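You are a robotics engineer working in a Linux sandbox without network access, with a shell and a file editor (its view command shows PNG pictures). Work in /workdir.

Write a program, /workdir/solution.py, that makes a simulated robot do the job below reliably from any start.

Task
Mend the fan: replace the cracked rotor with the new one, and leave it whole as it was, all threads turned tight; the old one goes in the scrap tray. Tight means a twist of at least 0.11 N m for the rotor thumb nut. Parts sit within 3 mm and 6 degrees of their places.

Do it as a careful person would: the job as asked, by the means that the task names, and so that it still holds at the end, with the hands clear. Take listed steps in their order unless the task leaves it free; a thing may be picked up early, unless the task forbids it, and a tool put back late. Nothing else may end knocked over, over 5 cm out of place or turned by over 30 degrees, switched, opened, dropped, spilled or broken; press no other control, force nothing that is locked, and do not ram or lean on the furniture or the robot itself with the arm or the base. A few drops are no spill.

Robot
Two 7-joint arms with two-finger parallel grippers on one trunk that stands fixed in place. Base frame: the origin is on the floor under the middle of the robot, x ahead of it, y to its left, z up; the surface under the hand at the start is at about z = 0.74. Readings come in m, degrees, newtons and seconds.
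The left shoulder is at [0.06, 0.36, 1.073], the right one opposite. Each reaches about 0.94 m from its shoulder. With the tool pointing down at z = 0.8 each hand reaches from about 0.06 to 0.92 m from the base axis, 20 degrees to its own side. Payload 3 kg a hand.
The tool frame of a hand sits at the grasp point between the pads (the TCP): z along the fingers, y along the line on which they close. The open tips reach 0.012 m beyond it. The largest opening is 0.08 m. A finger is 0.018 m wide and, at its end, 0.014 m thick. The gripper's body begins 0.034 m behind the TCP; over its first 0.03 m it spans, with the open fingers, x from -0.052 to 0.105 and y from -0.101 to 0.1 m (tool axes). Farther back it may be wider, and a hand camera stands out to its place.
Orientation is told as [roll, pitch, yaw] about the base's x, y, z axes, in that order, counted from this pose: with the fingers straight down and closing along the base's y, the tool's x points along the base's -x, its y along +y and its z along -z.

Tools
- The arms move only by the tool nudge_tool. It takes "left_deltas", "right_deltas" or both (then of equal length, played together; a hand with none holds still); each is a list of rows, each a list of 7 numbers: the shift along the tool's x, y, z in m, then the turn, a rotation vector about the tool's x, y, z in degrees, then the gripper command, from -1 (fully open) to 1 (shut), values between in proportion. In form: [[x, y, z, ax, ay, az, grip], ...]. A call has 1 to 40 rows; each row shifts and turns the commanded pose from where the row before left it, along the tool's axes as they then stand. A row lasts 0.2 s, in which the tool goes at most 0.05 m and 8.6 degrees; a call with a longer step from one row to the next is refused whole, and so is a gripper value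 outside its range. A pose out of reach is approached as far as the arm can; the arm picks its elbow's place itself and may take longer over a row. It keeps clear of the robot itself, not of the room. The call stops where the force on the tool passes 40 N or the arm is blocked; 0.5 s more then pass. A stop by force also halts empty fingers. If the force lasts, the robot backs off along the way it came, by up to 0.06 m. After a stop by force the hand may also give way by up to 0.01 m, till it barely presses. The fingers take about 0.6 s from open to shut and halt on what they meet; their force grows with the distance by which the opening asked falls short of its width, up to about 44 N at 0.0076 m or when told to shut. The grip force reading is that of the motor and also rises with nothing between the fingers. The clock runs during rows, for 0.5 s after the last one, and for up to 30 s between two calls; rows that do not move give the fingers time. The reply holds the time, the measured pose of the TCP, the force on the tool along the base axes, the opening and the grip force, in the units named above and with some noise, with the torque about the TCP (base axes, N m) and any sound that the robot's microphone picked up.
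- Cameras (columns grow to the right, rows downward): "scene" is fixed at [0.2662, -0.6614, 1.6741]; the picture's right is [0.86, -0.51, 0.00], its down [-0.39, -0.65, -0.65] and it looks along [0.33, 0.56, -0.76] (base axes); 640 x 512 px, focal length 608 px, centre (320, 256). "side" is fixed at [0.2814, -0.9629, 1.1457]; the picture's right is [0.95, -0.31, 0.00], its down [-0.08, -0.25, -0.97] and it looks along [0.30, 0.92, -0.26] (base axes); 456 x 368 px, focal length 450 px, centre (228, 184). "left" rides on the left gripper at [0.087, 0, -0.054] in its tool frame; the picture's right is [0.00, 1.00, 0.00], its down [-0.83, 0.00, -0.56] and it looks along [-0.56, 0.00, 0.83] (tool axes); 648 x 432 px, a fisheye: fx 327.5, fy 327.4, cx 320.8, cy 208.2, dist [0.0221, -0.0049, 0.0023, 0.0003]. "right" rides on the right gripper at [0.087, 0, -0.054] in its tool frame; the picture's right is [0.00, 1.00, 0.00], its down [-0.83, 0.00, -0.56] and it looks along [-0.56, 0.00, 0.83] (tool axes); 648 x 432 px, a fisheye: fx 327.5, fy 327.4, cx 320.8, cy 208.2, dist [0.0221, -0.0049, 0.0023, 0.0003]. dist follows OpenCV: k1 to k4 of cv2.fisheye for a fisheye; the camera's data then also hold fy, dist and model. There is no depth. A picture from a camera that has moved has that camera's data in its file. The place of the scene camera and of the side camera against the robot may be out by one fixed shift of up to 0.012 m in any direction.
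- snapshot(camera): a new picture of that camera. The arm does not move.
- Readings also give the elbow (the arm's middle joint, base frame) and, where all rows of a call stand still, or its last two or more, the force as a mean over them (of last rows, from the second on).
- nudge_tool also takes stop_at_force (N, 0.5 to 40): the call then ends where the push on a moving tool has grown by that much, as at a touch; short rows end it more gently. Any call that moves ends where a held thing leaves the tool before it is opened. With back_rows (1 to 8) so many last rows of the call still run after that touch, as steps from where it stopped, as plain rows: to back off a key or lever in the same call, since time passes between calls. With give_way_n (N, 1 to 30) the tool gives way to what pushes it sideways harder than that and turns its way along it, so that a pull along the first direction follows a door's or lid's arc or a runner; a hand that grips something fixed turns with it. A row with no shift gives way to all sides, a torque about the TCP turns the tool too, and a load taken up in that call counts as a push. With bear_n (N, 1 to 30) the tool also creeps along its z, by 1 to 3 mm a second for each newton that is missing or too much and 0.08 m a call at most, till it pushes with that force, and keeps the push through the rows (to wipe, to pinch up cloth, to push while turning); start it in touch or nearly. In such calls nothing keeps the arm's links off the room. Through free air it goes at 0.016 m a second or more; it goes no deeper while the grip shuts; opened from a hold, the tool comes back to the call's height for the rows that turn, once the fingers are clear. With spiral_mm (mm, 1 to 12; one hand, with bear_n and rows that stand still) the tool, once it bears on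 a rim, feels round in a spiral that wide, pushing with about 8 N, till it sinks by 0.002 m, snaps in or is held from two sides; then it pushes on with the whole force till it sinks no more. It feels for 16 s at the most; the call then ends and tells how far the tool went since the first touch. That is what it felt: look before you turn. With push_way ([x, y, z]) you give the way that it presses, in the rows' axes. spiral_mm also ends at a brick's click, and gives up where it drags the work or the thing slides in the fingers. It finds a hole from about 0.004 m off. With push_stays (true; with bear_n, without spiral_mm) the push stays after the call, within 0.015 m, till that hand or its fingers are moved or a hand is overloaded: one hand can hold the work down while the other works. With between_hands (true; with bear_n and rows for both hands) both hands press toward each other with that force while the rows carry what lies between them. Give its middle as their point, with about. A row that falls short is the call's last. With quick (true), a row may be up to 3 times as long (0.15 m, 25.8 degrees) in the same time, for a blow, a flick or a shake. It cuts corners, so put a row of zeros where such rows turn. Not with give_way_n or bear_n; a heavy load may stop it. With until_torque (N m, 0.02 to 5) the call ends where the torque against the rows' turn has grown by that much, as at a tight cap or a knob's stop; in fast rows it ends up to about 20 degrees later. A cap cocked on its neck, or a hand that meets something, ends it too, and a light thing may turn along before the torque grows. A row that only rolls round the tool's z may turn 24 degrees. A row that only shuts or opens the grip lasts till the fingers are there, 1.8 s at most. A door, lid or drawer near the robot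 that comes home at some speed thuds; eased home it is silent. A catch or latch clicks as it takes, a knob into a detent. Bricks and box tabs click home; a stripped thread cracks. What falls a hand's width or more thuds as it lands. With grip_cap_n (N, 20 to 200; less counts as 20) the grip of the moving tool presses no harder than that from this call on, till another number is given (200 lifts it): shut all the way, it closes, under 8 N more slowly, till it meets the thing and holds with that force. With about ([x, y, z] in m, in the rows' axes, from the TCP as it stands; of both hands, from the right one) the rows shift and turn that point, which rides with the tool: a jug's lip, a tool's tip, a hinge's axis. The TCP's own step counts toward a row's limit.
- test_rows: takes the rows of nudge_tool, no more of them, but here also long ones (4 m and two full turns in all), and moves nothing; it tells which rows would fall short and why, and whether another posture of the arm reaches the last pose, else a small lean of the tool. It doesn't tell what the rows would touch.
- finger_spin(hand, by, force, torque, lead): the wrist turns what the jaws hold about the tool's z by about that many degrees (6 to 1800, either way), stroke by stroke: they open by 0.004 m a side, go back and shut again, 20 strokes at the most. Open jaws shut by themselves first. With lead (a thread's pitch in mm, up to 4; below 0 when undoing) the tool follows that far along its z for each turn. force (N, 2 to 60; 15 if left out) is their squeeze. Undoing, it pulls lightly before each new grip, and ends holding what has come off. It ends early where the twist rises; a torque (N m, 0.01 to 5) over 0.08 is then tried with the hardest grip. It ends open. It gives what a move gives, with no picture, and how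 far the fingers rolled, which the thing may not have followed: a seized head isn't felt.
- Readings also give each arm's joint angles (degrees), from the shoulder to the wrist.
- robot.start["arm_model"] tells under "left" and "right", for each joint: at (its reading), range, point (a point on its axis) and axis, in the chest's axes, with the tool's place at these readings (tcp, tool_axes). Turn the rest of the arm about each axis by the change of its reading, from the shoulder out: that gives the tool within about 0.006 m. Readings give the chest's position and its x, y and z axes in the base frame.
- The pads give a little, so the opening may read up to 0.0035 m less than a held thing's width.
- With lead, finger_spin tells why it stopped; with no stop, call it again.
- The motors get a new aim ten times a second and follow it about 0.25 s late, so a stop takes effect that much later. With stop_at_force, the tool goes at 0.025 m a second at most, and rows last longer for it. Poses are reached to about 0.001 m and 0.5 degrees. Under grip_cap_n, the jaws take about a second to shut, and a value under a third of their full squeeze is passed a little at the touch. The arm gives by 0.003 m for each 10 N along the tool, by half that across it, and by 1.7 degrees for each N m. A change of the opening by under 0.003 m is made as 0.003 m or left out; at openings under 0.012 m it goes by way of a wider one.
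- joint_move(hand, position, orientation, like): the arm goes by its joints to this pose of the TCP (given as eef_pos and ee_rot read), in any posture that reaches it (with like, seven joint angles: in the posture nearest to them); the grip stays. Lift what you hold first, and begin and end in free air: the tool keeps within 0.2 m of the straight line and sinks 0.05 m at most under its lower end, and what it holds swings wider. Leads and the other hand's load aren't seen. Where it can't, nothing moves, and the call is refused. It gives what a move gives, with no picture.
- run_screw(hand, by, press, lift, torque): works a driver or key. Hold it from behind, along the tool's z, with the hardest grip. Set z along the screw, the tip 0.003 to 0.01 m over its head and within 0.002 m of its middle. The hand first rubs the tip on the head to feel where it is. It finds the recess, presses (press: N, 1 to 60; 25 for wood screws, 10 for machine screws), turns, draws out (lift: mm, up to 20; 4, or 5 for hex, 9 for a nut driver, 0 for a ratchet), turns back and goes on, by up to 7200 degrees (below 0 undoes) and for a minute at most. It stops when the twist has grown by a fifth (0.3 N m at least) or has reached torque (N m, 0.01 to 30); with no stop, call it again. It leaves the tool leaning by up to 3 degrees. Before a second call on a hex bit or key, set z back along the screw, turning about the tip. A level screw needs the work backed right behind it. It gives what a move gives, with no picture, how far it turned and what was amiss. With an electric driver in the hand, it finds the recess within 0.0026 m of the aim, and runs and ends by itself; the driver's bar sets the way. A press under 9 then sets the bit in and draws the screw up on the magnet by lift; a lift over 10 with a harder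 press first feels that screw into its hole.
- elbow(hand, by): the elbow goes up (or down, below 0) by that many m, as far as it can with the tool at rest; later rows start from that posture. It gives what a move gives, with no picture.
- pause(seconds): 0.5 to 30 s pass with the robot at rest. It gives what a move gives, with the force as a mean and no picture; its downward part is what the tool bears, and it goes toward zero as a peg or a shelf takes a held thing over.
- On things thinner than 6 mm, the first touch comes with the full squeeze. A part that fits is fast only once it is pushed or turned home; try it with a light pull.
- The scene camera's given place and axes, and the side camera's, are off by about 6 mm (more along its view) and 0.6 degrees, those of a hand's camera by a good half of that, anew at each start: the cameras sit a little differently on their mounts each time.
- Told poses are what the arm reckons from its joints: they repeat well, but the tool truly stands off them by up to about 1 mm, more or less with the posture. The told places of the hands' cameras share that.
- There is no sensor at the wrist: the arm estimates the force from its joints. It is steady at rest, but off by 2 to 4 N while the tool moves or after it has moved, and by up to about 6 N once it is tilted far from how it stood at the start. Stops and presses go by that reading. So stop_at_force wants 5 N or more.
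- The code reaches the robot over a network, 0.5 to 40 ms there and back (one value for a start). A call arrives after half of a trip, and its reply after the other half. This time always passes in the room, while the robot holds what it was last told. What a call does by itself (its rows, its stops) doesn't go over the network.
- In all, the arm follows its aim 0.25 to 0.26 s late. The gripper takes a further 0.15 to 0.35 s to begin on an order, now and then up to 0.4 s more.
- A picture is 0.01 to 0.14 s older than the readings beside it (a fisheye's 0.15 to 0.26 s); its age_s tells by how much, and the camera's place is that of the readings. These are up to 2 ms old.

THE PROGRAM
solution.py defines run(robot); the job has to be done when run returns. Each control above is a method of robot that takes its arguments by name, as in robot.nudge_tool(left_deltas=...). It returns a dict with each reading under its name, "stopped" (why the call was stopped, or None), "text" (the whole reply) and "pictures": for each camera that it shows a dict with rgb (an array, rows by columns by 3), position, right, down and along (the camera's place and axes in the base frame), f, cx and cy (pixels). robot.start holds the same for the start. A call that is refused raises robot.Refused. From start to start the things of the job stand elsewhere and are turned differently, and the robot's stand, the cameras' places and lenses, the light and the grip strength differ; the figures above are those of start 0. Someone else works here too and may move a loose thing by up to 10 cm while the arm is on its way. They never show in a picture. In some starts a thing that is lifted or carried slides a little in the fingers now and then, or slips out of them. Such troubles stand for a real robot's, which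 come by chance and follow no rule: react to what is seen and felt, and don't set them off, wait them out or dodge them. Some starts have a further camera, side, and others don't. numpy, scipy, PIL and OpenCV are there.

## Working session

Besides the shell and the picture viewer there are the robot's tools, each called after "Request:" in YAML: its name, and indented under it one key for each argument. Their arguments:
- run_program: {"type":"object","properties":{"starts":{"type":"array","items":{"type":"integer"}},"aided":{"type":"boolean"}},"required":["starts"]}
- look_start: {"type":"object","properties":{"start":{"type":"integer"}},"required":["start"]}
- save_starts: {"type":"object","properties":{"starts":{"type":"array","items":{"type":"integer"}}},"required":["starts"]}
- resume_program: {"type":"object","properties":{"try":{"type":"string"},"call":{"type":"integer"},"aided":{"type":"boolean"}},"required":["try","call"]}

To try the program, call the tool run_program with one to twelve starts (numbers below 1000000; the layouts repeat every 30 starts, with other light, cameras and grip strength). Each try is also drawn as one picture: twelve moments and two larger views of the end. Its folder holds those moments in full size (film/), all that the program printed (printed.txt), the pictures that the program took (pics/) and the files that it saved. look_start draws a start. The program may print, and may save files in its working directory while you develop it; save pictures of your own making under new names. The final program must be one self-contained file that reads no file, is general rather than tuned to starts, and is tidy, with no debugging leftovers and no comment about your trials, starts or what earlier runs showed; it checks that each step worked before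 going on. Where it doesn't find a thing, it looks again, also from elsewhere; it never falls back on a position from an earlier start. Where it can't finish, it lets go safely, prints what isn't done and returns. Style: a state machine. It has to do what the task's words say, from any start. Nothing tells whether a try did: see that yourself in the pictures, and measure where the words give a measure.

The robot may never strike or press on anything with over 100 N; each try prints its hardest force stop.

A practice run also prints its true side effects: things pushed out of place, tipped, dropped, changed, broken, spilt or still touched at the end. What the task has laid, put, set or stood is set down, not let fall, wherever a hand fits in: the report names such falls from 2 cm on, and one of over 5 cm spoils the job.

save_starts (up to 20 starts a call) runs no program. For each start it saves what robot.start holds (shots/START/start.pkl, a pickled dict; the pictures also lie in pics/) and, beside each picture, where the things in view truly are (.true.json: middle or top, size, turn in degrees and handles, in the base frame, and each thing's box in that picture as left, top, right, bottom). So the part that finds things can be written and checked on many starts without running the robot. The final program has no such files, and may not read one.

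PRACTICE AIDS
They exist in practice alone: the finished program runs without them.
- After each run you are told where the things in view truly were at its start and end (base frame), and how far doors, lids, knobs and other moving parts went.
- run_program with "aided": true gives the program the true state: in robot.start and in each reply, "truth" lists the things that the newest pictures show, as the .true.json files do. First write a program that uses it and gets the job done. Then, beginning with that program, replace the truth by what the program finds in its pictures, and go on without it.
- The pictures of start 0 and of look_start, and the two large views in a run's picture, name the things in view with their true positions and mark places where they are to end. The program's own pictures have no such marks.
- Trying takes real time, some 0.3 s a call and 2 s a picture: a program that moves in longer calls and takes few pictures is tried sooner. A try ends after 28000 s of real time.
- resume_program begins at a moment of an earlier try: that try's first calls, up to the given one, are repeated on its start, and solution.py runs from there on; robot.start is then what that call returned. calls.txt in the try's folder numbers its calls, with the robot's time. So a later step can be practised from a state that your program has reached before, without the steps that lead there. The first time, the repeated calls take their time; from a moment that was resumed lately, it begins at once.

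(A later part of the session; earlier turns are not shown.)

```bash
cd /workdir; mkdir -p dev; cat > dev/lst.py <<'E'
import json,pickle,glob,numpy as np
for s in range(40):
    d=pickle.load(open(f'shots/{s}/start.pkl','rb'))
    th={}
    for f in glob.glob(f'shots/{s}/pics/*.true.json'):
        for t in json.load(open(f))['things']:
            th[(t['name'],tuple(t.get('centre',t.get('top'))))]=t
    print('==',s,list(d['pictures']),'L',d['left_eef_pos'],d['left_ee_rot'],'R',d['right_eef_pos'],d['right_ee_rot'], d['chest position'], d['pictures']['scene']['position'])
    for k,t in sorted(th.items()):
        print('   ',k[0],k[1],t['size'],t['yaw'],t.get('foot_top_z'))
E
python3 dev/lst.py | head -330
```

```text
== 0 ['scene', 'right', 'left', 'side'] L [0.5204, 0.2792, 1.0967] [-0.1, 0.0, 0.1] R [0.6171, -0.144, 1.1818] [0.0, 0.0, 0.0] [-0.0001, -0.0001, 1.0731] [ 0.2662 -0.6614  1.6741]
    cracked rotor (0.51, 0.043, 0.877) [0.151, 0.162, 0.034] -90.0 [0.86, 0.894]
    fan guard (0.51, 0.05, 0.912) [0.26, 0.208, 0.058] -90.0 [0.883, 0.941]
    guard clip (0.51, -0.068, 0.897) [0.018, 0.018, 0.02] -90.0 [0.887, 0.907]
    guard clip (0.51, 0.168, 0.897) [0.018, 0.018, 0.02] -90.0 [0.887, 0.907]
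    new rotor (0.675, 0.338, 0.757) [0.151, 0.162, 0.034] -151.0 [0.74, 0.774]
    rotor thumb nut (0.51, 0.05, 0.904) [0.028, 0.028, 0.02] -90.0 [0.894, 0.914]
    table fan (0.51, 0.05, 0.823) [0.26, 0.208, 0.166] -90.0 [0.74, 0.906]
    tfan scrap (0.465, -0.232, 0.744) [0.194, 0.194] -119.0 None
== 1 ['scene', 'right', 'left', 'side'] L [0.4604, 0.2881, 1.1063] [0.0, -0.1, -0.1] R [0.5474, -0.2041, 1.1797] [0.0, 0.1, 0.0] [-0.0, -0.0, 1.0731] [ 0.2147 -0.6892  1.4839]
    cracked rotor (0.56, 0.043, 0.877) [0.151, 0.162, 0.034] -90.0 [0.86, 0.894]
    fan guard (0.56, 0.05, 0.912) [0.26, 0.208, 0.058] -90.0 [0.883, 0.941]
    guard clip (0.56, -0.068, 0.897) [0.018, 0.018, 0.02] -90.0 [0.887, 0.907]
    guard clip (0.56, 0.168, 0.897) [0.018, 0.018, 0.02] -90.0 [0.887, 0.907]
    new rotor (0.69, 0.392, 0.757) [0.151, 0.162, 0.034] -14.0 [0.74, 0.774]
    rotor thumb nut (0.56, 0.05, 0.904) [0.028, 0.028, 0.02] -90.0 [0.894, 0.914]
    scrap tray (0.578, -0.269, 0.751) [0.2, 0.2, 0.022] -88.0 [0.74, 0.762]
    table fan (0.56, 0.05, 0.823) [0.26, 0.208, 0.166] -90.0 [0.74, 0.906]
    tfan scrap (0.578, -0.269, 0.744) [0.194, 0.194] -88.0 None
== 2 ['scene', 'right', 'left', 'side'] L [0.545, 0.1964, 1.1233] [0.0, 0.1, 0.0] R [0.4893, -0.2516, 1.1559] [0.0, 0.0, 0.0] [0.0, 0.0001, 1.0729] [ 0.1516 -0.926   1.4407]
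    cracked rotor (0.51, -0.057, 0.877) [0.151, 0.162, 0.034] -90.0 [0.86, 0.894]
    fan guard (0.51, -0.05, 0.912) [0.26, 0.208, 0.058] -90.0 [0.883, 0.941]
    guard clip (0.51, -0.168, 0.897) [0.018, 0.018, 0.02] -90.0 [0.887, 0.907]
    guard clip (0.51, 0.068, 0.897) [0.018, 0.018, 0.02] -90.0 [0.887, 0.907]
    new rotor (0.69, 0.205, 0.757) [0.151, 0.162, 0.034] -117.0 [0.74, 0.774]
    rotor thumb nut (0.51, -0.05, 0.904) [0.028, 0.028, 0.02] -90.0 [0.894, 0.914]
    scrap tray (0.451, -0.356, 0.751) [0.2, 0.2, 0.022] -109.0 [0.74, 0.762]
    table fan (0.51, -0.05, 0.823) [0.26, 0.208, 0.166] -90.0 [0.74, 0.906]
    tfan scrap (0.451, -0.356, 0.744) [0.194, 0.194] -109.0 None
== 3 ['scene', 'right', 'left', 'side'] L [0.5963, 0.3327, 1.154] [0.0, 0.0, 0.0] R [0.5734, -0.174, 1.1587] [0.0, 0.0, 0.0] [0.0001, -0.0002, 1.073] [ 0.0963 -0.8061  1.4362]
    cracked rotor (0.51, 0.043, 0.877) [0.151, 0.162, 0.034] -90.0 [0.86, 0.894]
    fan guard (0.51, 0.05, 0.912) [0.26, 0.208, 0.058] -90.0 [0.883, 0.941]
    guard clip (0.51, -0.068, 0.897) [0.018, 0.018, 0.02] -90.0 [0.887, 0.907]
    guard clip (0.51, 0.168, 0.897) [0.018, 0.018, 0.02] -90.0 [0.887, 0.907]
    new rotor (0.532, 0.313, 0.757) [0.151, 0.162, 0.034] 136.0 [0.74, 0.774]
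    rotor thumb nut (0.51, 0.05, 0.904) [0.028, 0.028, 0.02] -90.0 [0.894, 0.914]
    scrap tray (0.414, -0.215, 0.751) [0.2, 0.2, 0.022] -98.0 [0.74, 0.762]
    table fan (0.51, 0.05, 0.823) [0.26, 0.208, 0.166] -90.0 [0.74, 0.906]
    tfan scrap (0.414, -0.215, 0.744) [0.194, 0.194] -98.0 None
== 4 ['scene', 'right', 'left', 'side'] L [0.4375, 0.2699, 1.1493] [0.0, 0.0, 0.0] R [0.516, -0.1658, 1.1797] [0.0, 0.0, 0.0] [0.0, -0.0, 1.0731] [-0.0379 -0.6235  1.4165]
    cracked rotor (0.46, 0.044, 0.877) [0.151, 0.162, 0.034] -90.0 [0.86, 0.894]
    fan guard (0.46, 0.05, 0.912) [0.26, 0.208, 0.058] -90.0 [0.883, 0.941]
    guard clip (0.46, -0.068, 0.897) [0.018, 0.018, 0.02] -90.0 [0.887, 0.907]
    guard clip (0.46, 0.168, 0.897) [0.018, 0.018, 0.02] -90.0 [0.887, 0.907]
    leaflet (0.769, -0.251, 0.873) [0.42, 0.193, 0.265] -99.0 [0.74, 1.005]
    new rotor (0.484, 0.344, 0.757) [0.151, 0.162, 0.034] 115.0 [0.74, 0.774]
    rotor thumb nut (0.46, 0.05, 0.904) [0.028, 0.028, 0.02] -90.0 [0.894, 0.914]
    table fan (0.46, 0.05, 0.823) [0.26, 0.208, 0.166] -90.0 [0.74, 0.906]
    tfan scrap (0.52, -0.287, 0.744) [0.194, 0.194] -89.0 None
== 5 ['scene', 'right', 'left', 'side'] L [0.4885, 0.3537, 1.102] [0.0, 0.0, 0.1] R [0.5887, -0.1513, 1.1787] [0.0, 0.0, 0.1] [-0.0001, 0.0002, 1.073] [ 0.1647 -0.6134  1.6173]
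    cracked rotor (0.56, 0.094, 0.877) [0.151, 0.162, 0.034] -90.0 [0.86, 0.894]
    fan guard (0.56, 0.1, 0.912) [0.26, 0.208, 0.058] -90.0 [0.883, 0.941]
    guard clip (0.56, -0.018, 0.897) [0.018, 0.018, 0.02] -90.0 [0.887, 0.907]
    guard clip (0.56, 0.218, 0.897) [0.018, 0.018, 0.02] -90.0 [0.887, 0.907]
    new rotor (0.562, 0.337, 0.757) [0.151, 0.162, 0.034] -80.0 [0.74, 0.774]
    rotor thumb nut (0.56, 0.1, 0.904) [0.028, 0.028, 0.02] -90.0 [0.894, 0.914]
    scrap tray (0.571, -0.228, 0.751) [0.2, 0.2, 0.022] -127.0 [0.74, 0.762]
    table fan (0.56, 0.1, 0.823) [0.26, 0.208, 0.166] -90.0 [0.74, 0.906]
    tfan scrap (0.571, -0.228, 0.744) [0.194, 0.194] -127.0 None
== 6 ['scene', 'right', 'left', 'side'] L [0.4478, 0.3382, 1.169] [0.0, 0.0, 0.0] R [0.5995, -0.0645, 1.1208] [-0.1, 0.0, 0.2] [0.0001, 0.0, 1.073] [ 0.2184 -0.6419  1.4802]
    cracked rotor (0.51, 0.094, 0.877) [0.151, 0.162, 0.034] -90.0 [0.86, 0.894]
    fan guard (0.51, 0.1, 0.912) [0.26, 0.208, 0.058] -90.0 [0.883, 0.941]
    guard clip (0.51, -0.018, 0.897) [0.018, 0.018, 0.02] -90.0 [0.887, 0.907]
    guard clip (0.51, 0.218, 0.897) [0.018, 0.018, 0.02] -90.0 [0.887, 0.907]
    leaflet (0.814, -0.173, 0.873) [0.42, 0.193, 0.265] -94.0 [0.74, 1.005]
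    new rotor (0.659, 0.387, 0.757) [0.151, 0.162, 0.034] -171.0 [0.74, 0.774]
    rotor thumb nut (0.51, 0.1, 0.904) [0.028, 0.028, 0.02] -90.0 [0.894, 0.914]
    scrap tray (0.461, -0.164, 0.751) [0.2, 0.2, 0.022] -81.0 [0.74, 0.762]
    table fan (0.51, 0.1, 0.823) [0.26, 0.208, 0.166] -90.0 [0.74, 0.906]
    tfan scrap (0.461, -0.164, 0.744) [0.194, 0.194] -81.0 None
== 7 ['scene', 'right', 'left', 'side'] L [0.5117, 0.1539, 1.1207] [-0.2, -0.1, -0.2] R [0.5972, -0.3244, 1.1182] [0.1, 0.0, 0.0] [-0.0001, 0.0003, 1.0731] [0.1244 0.5656 1.5506]
    cracked rotor (0.46, -0.056, 0.877) [0.151, 0.162, 0.034] -90.0 [0.86, 0.894]
    fan guard (0.46, -0.05, 0.912) [0.26, 0.208, 0.058] -90.0 [0.883, 0.941]
    guard clip (0.46, -0.168, 0.897) [0.018, 0.018, 0.02] -90.0 [0.887, 0.907]
    guard clip (0.46, 0.068, 0.897) [0.018, 0.018, 0.02] -90.0 [0.887, 0.907]
    leaflet (0.746, -0.357, 0.873) [0.42, 0.193, 0.265] -93.0 [0.74, 1.005]
    new rotor (0.506, 0.23, 0.757) [0.151, 0.162, 0.034] 102.0 [0.74, 0.774]
    rotor thumb nut (0.46, -0.05, 0.904) [0.028, 0.028, 0.02] -90.0 [0.894, 0.914]
    scrap tray (0.457, -0.361, 0.751) [0.2, 0.2, 0.022] -125.0 [0.74, 0.762]
    table fan (0.46, -0.05, 0.823) [0.26, 0.208, 0.166] -90.0 [0.74, 0.906]
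    tfan scrap (0.457, -0.361, 0.744) [0.194, 0.194] -125.0 None
== 8 ['scene', 'right', 'left', 'side'] L [0.5884, 0.3362, 1.1129] [0.0, 0.0, 0.1] R [0.5642, -0.0691, 1.1681] [0.0, 0.0, 0.0] [-0.0001, 0.0002, 1.0731] [ 0.1488 -0.6908  1.4305]
    cracked rotor (0.46, 0.094, 0.877) [0.151, 0.162, 0.034] -90.0 [0.86, 0.894]
    fan guard (0.46, 0.1, 0.912) [0.26, 0.208, 0.058] -90.0 [0.883, 0.941]
    guard clip (0.46, -0.018, 0.897) [0.018, 0.018, 0.02] -90.0 [0.887, 0.907]
    guard clip (0.46, 0.218, 0.897) [0.018, 0.018, 0.02] -90.0 [0.887, 0.907]
    leaflet (0.765, -0.108, 0.873) [0.42, 0.193, 0.265] -88.0 [0.74, 1.005]
    new rotor (0.494, 0.391, 0.757) [0.151, 0.162, 0.034] -11.0 [0.74, 0.774]
    rotor thumb nut (0.46, 0.1, 0.904) [0.028, 0.028, 0.02] -90.0 [0.894, 0.914]
    table fan (0.46, 0.1, 0.823) [0.26, 0.208, 0.166] -90.0 [0.74, 0.906]
    tfan scrap (0.513, -0.212, 0.744) [0.194, 0.194] -110.0 None
== 9 ['scene', 'right', 'left', 'side'] L [0.4396, 0.3333, 1.1254] [0.0, 0.0, 0.1] R [0.6329, -0.1471, 1.1003] [0.0, 0.0, 0.1] [-0.0002, -0.0, 1.0729] [ 0.4618 -0.6169  1.6194]
    cracked rotor (0.46, 0.094, 0.877) [0.151, 0.162, 0.034] -90.0 [0.86, 0.894]
    fan guard (0.46, 0.1, 0.912) [0.26, 0.208, 0.058] -90.0 [0.883, 0.941]
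    guard clip (0.46, -0.018, 0.897) [0.018, 0.018, 0.02] -90.0 [0.887, 0.907]
    guard clip (0.46, 0.218, 0.897) [0.018, 0.018, 0.02] -90.0 [0.887, 0.907]
    leaflet (0.74, -0.21, 0.873) [0.42, 0.193, 0.265] -95.0 [0.74, 1.005]
    new rotor (0.468, 0.464, 0.757) [0.151, 0.162, 0.034] -137.0 [0.74, 0.774]
    rotor thumb nut (0.46, 0.1, 0.904) [0.028, 0.028, 0.02] -90.0 [0.894, 0.914]
    scrap tray (0.39, -0.176, 0.751) [0.2, 0.2, 0.022] -86.0 [0.74, 0.762]
    table fan (0.46, 0.1, 0.823) [0.26, 0.208, 0.166] -90.0 [0.74, 0.906]
    tfan scrap (0.39, -0.176, 0.744) [0.194, 0.194] -86.0 None
== 10 ['scene', 'right', 'left', 'side'] L [0.6029, 0.3187, 1.1056] [0.0, -0.1, 0.0] R [0.584, -0.1802, 1.1229] [0.0, 0.0, 0.1] [0.0, -0.0, 1.073] [0.309  0.6743 1.4492]
    cracked rotor (0.46, 0.044, 0.877) [0.151, 0.162, 0.034] -90.0 [0.86, 0.894]
    fan guard (0.46, 0.05, 0.912) [0.26, 0.208, 0.058] -90.0 [0.883, 0.941]
    guard clip (0.46, -0.068, 0.897) [0.018, 0.018, 0.02] -90.0 [0.887, 0.907]
    guard clip (0.46, 0.168, 0.897) [0.018, 0.018, 0.02] -90.0 [0.887, 0.907]
    leaflet (0.779, -0.185, 0.873) [0.42, 0.193, 0.265] -99.0 [0.74, 1.005]
    new rotor (0.687, 0.239, 0.757) [0.151, 0.162, 0.034] 107.0 [0.74, 0.774]
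    rotor thumb nut (0.46, 0.05, 0.904) [0.028, 0.028, 0.02] -90.0 [0.894, 0.914]
    scrap tray (0.483, -0.287, 0.751) [0.2, 0.2, 0.022] -111.0 [0.74, 0.762]
    table fan (0.46, 0.05, 0.823) [0.26, 0.208, 0.166] -90.0 [0.74, 0.906]
    tfan scrap (0.483, -0.287, 0.744) [0.194, 0.194] -111.0 None
== 11 ['scene', 'right', 'left', 'side'] L [0.6108, 0.1989, 1.0904] [0.0, 0.0, 0.1] R [0.5801, -0.3119, 1.094] [0.0, 0.0, 0.1] [0.0, 0.0002, 1.073] [ 0.2803 -0.7119  1.5566]
    cracked rotor (0.56, -0.006, 0.877) [0.151, 0.162, 0.034] -90.0 [0.86, 0.894]
    fan guard (0.56, 0.0, 0.912) [0.26, 0.208, 0.058] -90.0 [0.883, 0.941]
    guard clip (0.56, -0.118, 0.897) [0.018, 0.018, 0.02] -90.0 [0.887, 0.907]
    guard clip (0.56, 0.118, 0.897) [0.018, 0.018, 0.02] -90.0 [0.887, 0.907]
    leaflet (0.84, -0.272, 0.873) [0.42, 0.193, 0.265] -93.0 [0.74, 1.005]
    new rotor (0.653, 0.33, 0.757) [0.151, 0.162, 0.034] -73.0 [0.74, 0.774]
    rotor thumb nut (0.56, 0.0, 0.904) [0.028, 0.028, 0.02] -90.0 [0.894, 0.914]
    scrap tray (0.57, -0.32, 0.751) [0.2, 0.2, 0.022] -111.0 [0.74, 0.762]
    table fan (0.56, 0.0, 0.823) [0.26, 0.208, 0.166] -90.0 [0.74, 0.906]
    tfan scrap (0.57, -0.32, 0.744) [0.194, 0.194] -111.0 None
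== 12 ['scene', 'right', 'left', 'side'] L [0.5667, 0.2334, 1.1501] [0.0, 0.0, 0.1] R [0.5935, -0.325, 1.138] [0.0, 0.0, 0.1] [-0.0002, -0.0001, 1.073] [ 0.1567 -0.8203  1.4891]
    cracked rotor (0.51, -0.006, 0.877) [0.151, 0.162, 0.034] -90.0 [0.86, 0.894]
    fan guard (0.51, 0.0, 0.912) [0.26, 0.208, 0.058] -90.0 [0.883, 0.941]
    guard clip (0.51, -0.118, 0.897) [0.018, 0.018, 0.02] -90.0 [0.887, 0.907]
    guard clip (0.51, 0.118, 0.897) [0.018, 0.018, 0.02] -90.0 [0.887, 0.907]
    leaflet (0.775, -0.33, 0.873) [0.42, 0.193, 0.265] -87.0 [0.74, 1.005]
    new rotor (0.549, 0.297, 0.757) [0.151, 0.162, 0.034] 127.0 [0.74, 0.774]
    rotor thumb nut (0.51, 0.0, 0.904) [0.028, 0.028, 0.02] -90.0 [0.894, 0.914]
    scrap tray (0.422, -0.33, 0.751) [0.2, 0.2, 0.022] -53.0 [0.74, 0.762]
    table fan (0.51, 0.0, 0.823) [0.26, 0.208, 0.166] -90.0 [0.74, 0.906]
    tfan scrap (0.422, -0.33, 0.744) [0.194, 0.194] -53.0 None
== 13 ['scene', 'right', 'left', 'side'] L [0.6491, 0.2234, 1.0907] [0.0, 0.1, 0.0] R [0.5099, -0.222, 1.0854] [0.0, 0.0, 0.1] [-0.0001, 0.0, 1.073] [ 0.2238 -0.7581  1.6185]
    cracked rotor (0.56, -0.006, 0.877) [0.151, 0.162, 0.034] -90.0 [0.86, 0.894]
    fan guard (0.56, 0.0, 0.912) [0.26, 0.208, 0.058] -90.0 [0.883, 0.941]
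    guard clip (0.56, -0.118, 0.897) [0.018, 0.018, 0.02] -90.0 [0.887, 0.907]
    guard clip (0.56, 0.118, 0.897) [0.018, 0.018, 0.02] -90.0 [0.887, 0.907]
    new rotor (0.521, 0.344, 0.757) [0.151, 0.162, 0.034] -177.0 [0.74, 0.774]
    rotor thumb nut (0.56, 0.0, 0.904) [0.028, 0.028, 0.02] -90.0 [0.894, 0.914]
    scrap tray (0.525, -0.294, 0.751) [0.2, 0.2, 0.022] -60.0 [0.74, 0.762]
    table fan (0.56, 0.0, 0.823) [0.26, 0.208, 0.166] -90.0 [0.74, 0.906]
    tfan scrap (0.525, -0.294, 0.744) [0.194, 0.194] -60.0 None
== 14 ['scene', 'right', 'left', 'side'] L [0.5652, 0.2668, 1.1531] [0.0, 0.1, 0.0] R [0.5702, -0.2392, 1.1735] [0.0, 0.0, 0.0] [-0.0, 0.0002, 1.0732] [ 0.207  -0.6336  1.6506]
    cracked rotor (0.56, -0.007, 0.877) [0.151, 0.162, 0.034] -90.0 [0.86, 0.894]
    fan guard (0.56, 0.0, 0.912) [0.26, 0.208, 0.058] -90.0 [0.883, 0.941]
    guard clip (0.56, -0.118, 0.897) [0.018, 0.018, 0.02] -90.0 [0.887, 0.907]
    guard clip (0.56, 0.118, 0.897) [0.018, 0.018, 0.02] -90.0 [0.887, 0.907]
    leaflet (0.843, -0.315, 0.873) [0.42, 0.193, 0.265] -84.0 [0.74, 1.005]
    new rotor (0.639, 0.285, 0.757) [0.151, 0.162, 0.034] -94.0 [0.74, 0.774]
    rotor thumb nut (0.56, 0.0, 0.904) [0.028, 0.028, 0.02] -90.0 [0.894, 0.914]
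    scrap tray (0.531, -0.291, 0.751) [0.2, 0.2, 0.022] -73.0 [0.74, 0.762]
    tfan scrap (0.531, -0.291, 0.744) [0.194, 0.194] -73.0 None
== 15 ['scene', 'right', 'left', 'side'] L [0.548, 0.1242, 1.1695] [0.0, -0.1, 0.0] R [0.5067, -0.3266, 1.079] [0.0, 0.0, 0.1] [-0.0001, -0.0, 1.0731] [ 0.1612 -0.7611  1.4861]
    cracked rotor (0.51, -0.106, 0.877) [0.151, 0.162, 0.034] -90.0 [0.86, 0.894]
    fan guard (0.51, -0.1, 0.912) [0.26, 0.208, 0.058] -90.0 [0.883, 0.941]
    guard clip (0.51, -0.218, 0.897) [0.018, 0.018, 0.02] -90.0 [0.887, 0.907]
    guard clip (0.51, 0.018, 0.897) [0.018, 0.018, 0.02] -90.0 [0.887, 0.907]
    leaflet (0.801, -0.337, 0.873) [0.42, 0.193, 0.265] -95.0 [0.74, 1.005]
    new rotor (0.585, 0.27, 0.757) [0.151, 0.162, 0.034] 105.0 [0.74, 0.774]
    rotor thumb nut (0.51, -0.1, 0.904) [0.028, 0.028, 0.02] -90.0 [0.894, 0.914]
    scrap tray (0.554, -0.357, 0.751) [0.2, 0.2, 0.022] -83.0 [0.74, 0.762]
    table fan (0.51, -0.1, 0.823) [0.26, 0.208, 0.166] -90.0 [0.74, 0.906]
    tfan scrap (0.554, -0.357, 0.744) [0.194, 0.194] -83.0 None
== 16 ['scene', 'right', 'left', 'side'] L [0.4718, 0.2327, 1.105] [0.0, 0.0, 0.0] R [0.4863, -0.1903, 1.1566] [0.0, 0.0, 0.0] [0.0001, 0.0, 1.073] [ 0.178  -0.6699  1.5936]
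    cracked rotor (0.56, -0.006, 0.877) [0.151, 0.162, 0.034] -90.0 [0.86, 0.894]
    fan guard (0.56, 0.0, 0.912) [0.26, 0.208, 0.058] -90.0 [0.883, 0.941]
    guard clip (0.56, -0.118, 0.897) [0.018, 0.018, 0.02] -90.0 [0.887, 0.907]
    guard clip (0.56, 0.118, 0.897) [0.018, 0.018, 0.02] -90.0 [0.887, 0.907]
    new rotor (0.485, 0.269, 0.757) [0.151, 0.162, 0.034] -11.0 [0.74, 0.774]
    rotor thumb nut (0.56, 0.0, 0.904) [0.028, 0.028, 0.02] -90.0 [0.894, 0.914]
    scrap tray (0.467, -0.265, 0.751) [0.2, 0.2, 0.022] -86.0 [0.74, 0.762]
    table fan (0.56, 0.0, 0.823) [0.26, 0.208, 0.166] -90.0 [0.74, 0.906]
    tfan scrap (0.467, -0.265, 0.744) [0.194, 0.194] -86.0 None
== 17 ['scene', 'right', 'left', 'side'] L [0.559, 0.2169, 1.0931] [-0.1, 0.0, 0.0] R [0.5977, -0.2647, 1.1097] [0.0, 0.0, 0.1] [-0.0001, -0.0, 1.0731] [ 0.3558 -0.8056  1.6375]
    cracked rotor (0.46, -0.006, 0.877) [0.151, 0.162, 0.034] -90.0 [0.86, 0.894]
    fan guard (0.46, 0.0, 0.912) [0.26, 0.208, 0.058] -90.0 [0.883, 0.941]
    guard clip (0.46, -0.118, 0.897) [0.018, 0.018, 0.02] -90.0 [0.887, 0.907]
    guard clip (0.46, 0.118, 0.897) [0.018, 0.018, 0.02] -90.0 [0.887, 0.907]
    leaflet (0.747, -0.39, 0.873) [0.42, 0.193, 0.265] -83.0 [0.74, 1.005]
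    new rotor (0.498, 0.309, 0.757) [0.151, 0.162, 0.034] 79.0 [0.74, 0.774]
    rotor thumb nut (0.46, 0.0, 0.904) [0.028, 0.028, 0.02] -90.0 [0.894, 0.914]
    scrap tray (0.444, -0.275, 0.751) [0.2, 0.2, 0.022] -84.0 [0.74, 0.762]
    table fan (0.46, 0.0, 0.823) [0.26, 0.208, 0.166] -90.0 [0.74, 0.906]
    tfan scrap (0.444, -0.275, 0.744) [0.194, 0.194] -84.0 None
== 18 ['scene', 'right', 'left', 'side'] L [0.6416, 0.2631, 1.0964] [0.0, -0.1, 0.1] R [0.4766, -0.234, 1.0725] [0.0, 0.0, 0.0] [0.0, 0.0001, 1.073] [ 0.1809 -0.7817  1.507 ]
    cracked rotor (0.46, -0.006, 0.877) [0.151, 0.162, 0.034] -90.0 [0.86, 0.894]
    fan guard (0.46, 0.0, 0.912) [0.26, 0.208, 0.058] -90.0 [0.883, 0.941]
    guard clip (0.46, -0.118, 0.897) [0.018, 0.018, 0.02] -90.0 [0.887, 0.907]
    guard clip (0.46, 0.118, 0.897) [0.018, 0.018, 0.02] -90.0 [0.887, 0.907]
    leaflet (0.801, -0.308, 0.873) [0.42, 0.193, 0.265] -88.0 [0.74, 1.005]
    new rotor (0.506, 0.291, 0.757) [0.151, 0.162, 0.034] -92.0 [0.74, 0.774]
    rotor thumb nut (0.46, 0.0, 0.904) [0.028, 0.028, 0.02] -90.0 [0.894, 0.914]
    scrap tray (0.448, -0.331, 0.751) [0.2, 0.2, 0.022] -94.0 [0.74, 0.762]
    table fan (0.46, 0.0, 0.823) [0.26, 0.208, 0.166] -90.0 [0.74, 0.906]
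    tfan scrap (0.448, -0.331, 0.744) [0.194, 0.194] -94.0 None
== 19 ['scene', 'right', 'left', 'side'] L [0.4942, 0.2161, 1.075] [0.1, 0.0, 0.0] R [0.5618, -0.2204, 1.1463] [0.0, 0.0, 0.0] [-0.0001, 0.0, 1.0729] [ 0.0508 -0.7707  1.4392]
    cracked rotor (0.46, -0.006, 0.877) [0.151, 0.162, 0.034] -90.0 [0.86, 0.894]
    fan guard (0.46, 0.0, 0.912) [0.26, 0.208, 0.058] -90.0 [0.883, 0.941]
    guard clip (0.46, -0.118, 0.897) [0.018, 0.018, 0.02] -90.0 [0.887, 0.907]
    guard clip (0.46, 0.118, 0.897) [0.018, 0.018, 0.02] -90.0 [0.887, 0.907]
    leaflet (0.773, -0.267, 0.873) [0.42, 0.193, 0.265] -81.0 [0.74, 1.005]
    new rotor (0.39, 0.264, 0.757) [0.151, 0.162, 0.034] 90.0 [0.74, 0.774]
    rotor thumb nut (0.46, 0.0, 0.904) [0.028, 0.028, 0.02] -90.0 [0.894, 0.914]
    scrap tray (0.442, -0.312, 0.751) [0.2, 0.2, 0.022] -106.0 [0.74, 0.762]
    table fan (0.46, 0.0, 0.823) [0.26, 0.208, 0.166] -90.0 [0.74, 0.906]
    tfan scrap (0.442, -0.312, 0.744) [0.194, 0.194] -106.0 None
== 20 ['scene', 'right', 'left', 'side'] L [0.6012, 0.2341, 1.0899] [0.0, 0.0, 0.1] R [0.5587, -0.1719, 1.1417] [0.0, 0.0, 0.0] [-0.0001, 0.0, 1.0731] [ 0.07   -0.6993  1.4193]
    cracked rotor (0.56, -0.006, 0.877) [0.151, 0.162, 0.034] -90.0 [0.86, 0.894]
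    fan guard (0.56, 0.0, 0.912) [0.26, 0.208, 0.058] -90.0 [0.883, 0.941]
    guard clip (0.56, -0.118, 0.897) [0.018, 0.018, 0.02] -90.0 [0.887, 0.907]
    guard clip (0.56, 0.118, 0.897) [0.018, 0.018, 0.02] -90.0 [0.887, 0.907]
    leaflet (0.816, -0.182, 0.873) [0.42, 0.193, 0.265] -90.0 [0.74, 1.005]
    new rotor (0.617, 0.342, 0.757) [0.151, 0.162, 0.034] -16.0 [0.74, 0.774]
    rotor thumb nut (0.56, 0.0, 0.904) [0.028, 0.028, 0.02] -90.0 [0.894, 0.914]
    scrap tray (0.57, -0.306, 0.751) [0.2, 0.2, 0.022] -76.0 [0.74, 0.762]
    table fan (0.56, 0.0, 0.823) [0.26, 0.208, 0.166] -90.0 [0.74, 0.906]
    tfan scrap (0.57, -0.306, 0.744) [0.194, 0.194] -76.0 None
== 21 ['scene', 'right', 'left', 'side'] L [0.5467, 0.1369, 1.1334] [0.0, 0.0, 0.0] R [0.577, -0.3351, 1.0878] [0.0, 0.0, 0.1] [0.0001, -0.0001, 1.0729] [ 0.1041 -0.743   1.6143]
    cracked rotor (0.51, -0.056, 0.877) [0.151, 0.162, 0.034] -90.0 [0.86, 0.894]
    fan guard (0.51, -0.05, 0.912) [0.26, 0.208, 0.058] -90.0 [0.883, 0.941]
    guard clip (0.51, -0.168, 0.897) [0.018, 0.018, 0.02] -90.0 [0.887, 0.907]
    guard clip (0.51, 0.068, 0.897) [0.018, 0.018, 0.02] -90.0 [0.887, 0.907]
    leaflet (0.796, -0.423, 0.873) [0.42, 0.193, 0.265] -87.0 [0.74, 1.005]
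    new rotor (0.598, 0.25, 0.757) [0.151, 0.162, 0.034] -67.0 [0.74, 0.774]
    rotor thumb nut (0.51, -0.05, 0.904) [0.028, 0.028, 0.02] -90.0 [0.894, 0.914]
    scrap tray (0.519, -0.34, 0.751) [0.2, 0.2, 0.022] -92.0 [0.74, 0.762]
    table fan (0.51, -0.05, 0.823) [0.26, 0.208, 0.166] -90.0 [0.74, 0.906]
    tfan scrap (0.519, -0.34, 0.744) [0.194, 0.194] -92.0 None
== 22 ['scene', 'right', 'left', 'side'] L [0.5488, 0.2634, 1.145] [0.0, 0.0, 0.0] R [0.5576, -0.1843, 1.1689] [0.0, -0.1, 0.0] [-0.0, 0.0001, 1.0733] [ 0.3281 -0.6997  1.5456]
    cracked rotor (0.61, 0.043, 0.877) [0.151, 0.162, 0.034] -90.0 [0.86, 0.894]
    fan guard (0.61, 0.05, 0.912) [0.26, 0.208, 0.058] -90.0 [0.883, 0.941]
    guard clip (0.61, -0.068, 0.897) [0.018, 0.018, 0.02] -90.0 [0.887, 0.907]
    guard clip (0.61, 0.168, 0.897) [0.018, 0.018, 0.02] -90.0 [0.887, 0.907]
    new rotor (0.647, 0.33, 0.757) [0.151, 0.162, 0.034] 132.0 [0.74, 0.774]
    rotor thumb nut (0.61, 0.05, 0.904) [0.028, 0.028, 0.02] -90.0 [0.894, 0.914]
    scrap tray (0.546, -0.273, 0.751) [0.2, 0.2, 0.022] -96.0 [0.74, 0.762]
    table fan (0.61, 0.05, 0.823) [0.26, 0.208, 0.166] -90.0 [0.74, 0.906]
    tfan scrap (0.546, -0.273, 0.744) [0.194, 0.194] -96.0 None
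== 23 ['scene', 'right', 'left', 'side'] L [0.5273, 0.1836, 1.1538] [0.0, 0.0, 0.0] R [0.597, -0.191, 1.1524] [0.0, 0.1, 0.1] [0.0, -0.0, 1.0729] [0.8084 0.6382 1.532 ]
    cracked rotor (0.46, -0.006, 0.877) [0.151, 0.162, 0.034] -90.0 [0.86, 0.894]
    fan guard (0.46, 0.0, 0.912) [0.26, 0.208, 0.058] -90.0 [0.883, 0.941]
    guard clip (0.46, -0.118, 0.897) [0.018, 0.018, 0.02] -90.0 [0.887, 0.907]
    guard clip (0.46, 0.118, 0.897) [0.018, 0.018, 0.02] -90.0 [0.887, 0.907]
    leaflet (0.786, -0.215, 0.873) [0.42, 0.193, 0.265] -87.0 [0.74, 1.005]
    new rotor (0.55, 0.297, 0.757) [0.151, 0.162, 0.034] 77.0 [0.74, 0.774]
    rotor thumb nut (0.46, 0.0, 0.904) [0.028, 0.028, 0.02] -90.0 [0.894, 0.914]
    scrap tray (0.517, -0.275, 0.751) [0.2, 0.2, 0.022] -89.0 [0.74, 0.762]
    table fan (0.46, 0.0, 0.823) [0.26, 0.208, 0.166] -90.0 [0.74, 0.906]
    tfan scrap (0.517, -0.275, 0.744) [0.194, 0.194] -89.0 None
== 24 ['scene', 'right', 'left', 'side'] L [0.5319, 0.2709, 1.0734] [0.1, 0.0, 0.1] R [0.5078, -0.1786, 1.1467] [0.0, 0.0, 0.0] [-0.0, 0.0, 1.0729] [ 0.2031 -0.9232  1.452 ]
    cracked rotor (0.51, -0.006, 0.877) [0.151, 0.162, 0.034] -90.0 [0.86, 0.894]
    fan guard (0.51, 0.0, 0.912) [0.26, 0.208, 0.058] -90.0 [0.883, 0.941]
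    guard clip (0.51, -0.118, 0.897) [0.018, 0.018, 0.02] -90.0 [0.887, 0.907]
    guard clip (0.51, 0.118, 0.897) [0.018, 0.018, 0.02] -90.0 [0.887, 0.907]
    new rotor (0.451, 0.254, 0.757) [0.151, 0.162, 0.034] -78.0 [0.74, 0.774]
    rotor thumb nut (0.51, 0.0, 0.904) [0.028, 0.028, 0.02] -90.0 [0.894, 0.914]
    scrap tray (0.498, -0.304, 0.751) [0.2, 0.2, 0.022] -73.0 [0.74, 0.762]
    table fan (0.51, 0.0, 0.823) [0.26, 0.208, 0.166] -90.0 [0.74, 0.906]
    tfan scrap (0.498, -0.304, 0.744) [0.194, 0.194] -73.0 None
== 25 ['scene', 'right', 'left', 'side'] L [0.4366, 0.2983, 1.1749] [0.0, 0.0, 0.1] R [0.6018, -0.1901, 1.1518] [0.0, 0.0, 0.0] [-0.0001, -0.0001, 1.0731] [ 0.3209 -0.6708  1.5292]
    cracked rotor (0.51, 0.044, 0.877) [0.151, 0.162, 0.034] -90.0 [0.86, 0.894]
    fan guard (0.51, 0.05, 0.912) [0.26, 0.208, 0.058] -90.0 [0.883, 0.941]
    guard clip (0.51, -0.068, 0.897) [0.018, 0.018, 0.02] -90.0 [0.887, 0.907]
    guard clip (0.51, 0.168, 0.897) [0.018, 0.018, 0.02] -90.0 [0.887, 0.907]
    leaflet (0.817, -0.167, 0.873) [0.42, 0.193, 0.265] -85.0 [0.74, 1.005]
    new rotor (0.651, 0.424, 0.757) [0.151, 0.162, 0.034] -29.0 [0.74, 0.774]
    rotor thumb nut (0.51, 0.05, 0.904) [0.028, 0.028, 0.02] -90.0 [0.894, 0.914]
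    scrap tray (0.482, -0.269, 0.751) [0.2, 0.2, 0.022] -81.0 [0.74, 0.762]
    table fan (0.51, 0.05, 0.823) [0.26, 0.208, 0.166] -90.0 [0.74, 0.906]
    tfan scrap (0.482, -0.269, 0.744) [0.194, 0.194] -81.0 None
== 26 ['scene', 'right', 'left', 'side'] L [0.5313, 0.1704, 1.1447] [0.0, 0.1, 0.1] R [0.6097, -0.3194, 1.1244] [0.0, 0.0, 0.1] [0.0002, 0.0001, 1.073] [ 0.2562 -0.8427  1.5023]
    cracked rotor (0.46, -0.006, 0.877) [0.151, 0.162, 0.034] -90.0 [0.86, 0.894]
    fan guard (0.46, 0.0, 0.912) [0.26, 0.208, 0.058] -90.0 [0.883, 0.941]
    guard clip (0.46, -0.118, 0.897) [0.018, 0.018, 0.02] -90.0 [0.887, 0.907]
    guard clip (0.46, 0.118, 0.897) [0.018, 0.018, 0.02] -90.0 [0.887, 0.907]
    leaflet (0.799, -0.37, 0.873) [0.42, 0.193, 0.265] -95.0 [0.74, 1.005]
    new rotor (0.473, 0.329, 0.757) [0.151, 0.162, 0.034] -92.0 [0.74, 0.774]
    rotor thumb nut (0.46, 0.0, 0.904) [0.028, 0.028, 0.02] -90.0 [0.894, 0.914]
    scrap tray (0.473, -0.331, 0.751) [0.2, 0.2, 0.022] -107.0 [0.74, 0.762]
    table fan (0.46, 0.0, 0.823) [0.26, 0.208, 0.166] -90.0 [0.74, 0.906]
    tfan scrap (0.473, -0.331, 0.744) [0.194, 0.194] -107.0 None
== 27 ['scene', 'right', 'left', 'side'] L [0.6015, 0.1337, 1.0961] [0.0, 0.0, 0.1] R [0.4938, -0.3111, 1.0815] [0.0, 0.1, 0.1] [0.0, 0.0, 1.073] [-0.0704 -1.0919  1.8107]
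    cracked rotor (0.51, -0.106, 0.877) [0.151, 0.162, 0.034] -90.0 [0.86, 0.894]
    fan guard (0.51, -0.1, 0.912) [0.26, 0.208, 0.058] -90.0 [0.883, 0.941]
    guard clip (0.51, -0.218, 0.897) [0.018, 0.018, 0.02] -90.0 [0.887, 0.907]
    guard clip (0.51, 0.018, 0.897) [0.018, 0.018, 0.02] -90.0 [0.887, 0.907]
    new rotor (0.515, 0.218, 0.757) [0.151, 0.162, 0.034] -15.0 [0.74, 0.774]
    rotor thumb nut (0.51, -0.1, 0.904) [0.028, 0.028, 0.02] -90.0 [0.894, 0.914]
    scrap tray (0.481, -0.37, 0.751) [0.2, 0.2, 0.022] -75.0 [0.74, 0.762]
    table fan (0.51, -0.1, 0.823) [0.26, 0.208, 0.166] -90.0 [0.74, 0.906]
    tfan scrap (0.481, -0.37, 0.744) [0.194, 0.194] -75.0 None
== 28 ['scene', 'right', 'left', 'side'] L [0.5356, 0.1993, 1.1189] [0.0, 0.0, 0.0] R [0.589, -0.2178, 1.1677] [-0.1, 0.0, 0.2] [-0.0, -0.0002, 1.0731] [ 0.5876 -0.7279  1.5008]
    cracked rotor (0.76, -0.006, 0.877) [0.151, 0.162, 0.034] -90.0 [0.86, 0.894]
    fan guard (0.76, 0.0, 0.912) [0.26, 0.208, 0.058] -90.0 [0.883, 0.941]
    guard clip (0.76, -0.118, 0.897) [0.018, 0.018, 0.02] -90.0 [0.887, 0.907]
    guard clip (0.76, 0.118, 0.897) [0.018, 0.018, 0.02] -90.0 [0.887, 0.907]
    new rotor (0.733, 0.352, 0.757) [0.151, 0.162, 0.034] 145.0 [0.74, 0.774]
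    rotor thumb nut (0.76, 0.0, 0.904) [0.028, 0.028, 0.02] -90.0 [0.894, 0.914]
    table fan (0.76, 0.0, 0.823) [0.26, 0.208, 0.166] -90.0 [0.74, 0.906]
    tfan scrap (0.734, -0.315, 0.744) [0.194, 0.194] -92.0 None
== 29 ['scene', 'right', 'left', 'side'] L [0.5952, 0.2439, 1.1795] [0.0, 0.0, 0.0] R [0.4763, -0.251, 1.12] [0.0, 0.0, 0.0] [-0.0001, -0.0, 1.073] [ 0.3945 -0.6764  1.4931]
    cracked rotor (0.66, -0.006, 0.877) [0.151, 0.162, 0.034] -90.0 [0.86, 0.894]
    fan guard (0.66, 0.0, 0.912) [0.26, 0.208, 0.058] -90.0 [0.883, 0.941]
    guard clip (0.66, -0.118, 0.897) [0.018, 0.018, 0.02] -90.0 [0.887, 0.907]
    guard clip (0.66, 0.118, 0.897) [0.018, 0.018, 0.02] -90.0 [0.887, 0.907]
    new rotor (0.853, 0.271, 0.757) [0.151, 0.162, 0.034] -3.0 [0.74, 0.774]
    rotor thumb nut (0.66, 0.0, 0.904) [0.028, 0.028, 0.02] -90.0 [0.894, 0.914]
    scrap tray (0.654, -0.298, 0.751) [0.2, 0.2, 0.022] -95.0 [0.74, 0.762]
    tfan scrap (0.654, -0.298, 0.744) [0.194, 0.194] -95.0 None
== 30 ['scene', 'right', 'left', 'side'] L [0.5185, 0.2265, 1.0993] [0.0, 0.1, -0.1] R [0.6443, -0.1781, 1.1368] [0.0, 0.0, 0.0] [-0.0001, -0.0, 1.0731] [0.8705 0.531  1.6777]
    cracked rotor (0.51, 0.043, 0.877) [0.151, 0.162, 0.034] -90.0 [0.86, 0.894]
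    fan guard (0.51, 0.05, 0.912) [0.26, 0.208, 0.058] -90.0 [0.883, 0.941]
    guard clip (0.51, -0.068, 0.897) [0.018, 0.018, 0.02] -90.0 [0.887, 0.907]
    guard clip (0.51, 0.168, 0.897) [0.018, 0.018, 0.02] -90.0 [0.887, 0.907]
    leaflet (0.798, -0.358, 0.873) [0.42, 0.193, 0.265] -93.0 [0.74, 1.005]
    new rotor (0.675, 0.338, 0.757) [0.151, 0.162, 0.034] -151.0 [0.74, 0.774]
    rotor thumb nut (0.51, 0.05, 0.904) [0.028, 0.028, 0.02] -90.0 [0.894, 0.914]
    scrap tray (0.465, -0.232, 0.751) [0.2, 0.2, 0.022] -119.0 [0.74, 0.762]
    table fan (0.51, 0.05, 0.823) [0.26, 0.208, 0.166] -90.0 [0.74, 0.906]
    tfan scrap (0.465, -0.232, 0.744) [0.194, 0.194] -119.0 None
== 31 ['scene', 'right', 'left', 'side'] L [0.6113, 0.3181, 1.0941] [0.1, -0.1, 0.0] R [0.5279, -0.1698, 1.0905] [0.0, 0.0, 0.0] [0.0, 0.0002, 1.0733] [ 0.2224 -0.7198  1.443 ]
    cracked rotor (0.56, 0.043, 0.877) [0.151, 0.162, 0.034] -90.0 [0.86, 0.894]
    fan guard (0.56, 0.05, 0.912) [0.26, 0.208, 0.058] -90.0 [0.883, 0.941]
    guard clip (0.56, -0.068, 0.897) [0.018, 0.018, 0.02] -90.0 [0.887, 0.907]
    guard clip (0.56, 0.168, 0.897) [0.018, 0.018, 0.02] -90.0 [0.887, 0.907]
    leaflet (0.858, -0.276, 0.873) [0.42, 0.193, 0.265] -98.0 [0.74, 1.005]
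    new rotor (0.69, 0.392, 0.757) [0.151, 0.162, 0.034] -14.0 [0.74, 0.774]Exception ignored on flushing sys.stdout:
BrokenPipeError: [Errno 32] Broken pipe
```

```bash
cd /workdir; cat > dev/mont.py <<'E'
import sys,cv2,numpy as np
def mont(files,cols,out,scale=1.0,labels=None):
    ims=[cv2.imread(f) if isinstance(f,str) else f for f in files]
    h=max(i.shape[0] for i in ims); w=max(i.shape[1] for i in ims)
    rows=(len(ims)+cols-1)//cols
    M=np.zeros((rows*h,cols*w,3),np.uint8)
    for k,i in enumerate(ims):
        r,c=divmod(k,cols); M[r*h:r*h+i.shape[0],c*w:c*w+i.shape[1]]=i
        cv2.putText(M,str(labels[k]) if labels is not None else str(k),(c*w+5,r*h+int(22/min(scale,1))),cv2.FONT_HERSHEY_SIMPLEX,0.7/min(scale,1),(0,255,255),2)
    if scale!=1: M=cv2.resize(M,None,fx=scale,fy=scale,interpolation=cv2.INTER_AREA if scale<1 else cv2.INTER_CUBIC)
    cv2.imwrite(out,M)
if __name__=='__main__':
    out,cols,scale=sys.argv[1],int(sys.argv[2]),float(sys.argv[3])
    fs=sys.argv[4:]
    mont(fs,cols,out,scale,[f.split('/')[-1][:-4] for f in fs])
E
cd dev; python3 -c "
from mont import *
mont([f'../shots/{s}/pics/000_scene.png' for s in range(30)],6,'m_scene.png',0.5)
mont([f'../shots/{s}/pics/000_left.png' for s in range(30)],6,'m_left.png',0.5)
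"
```

```text
(no output)
```

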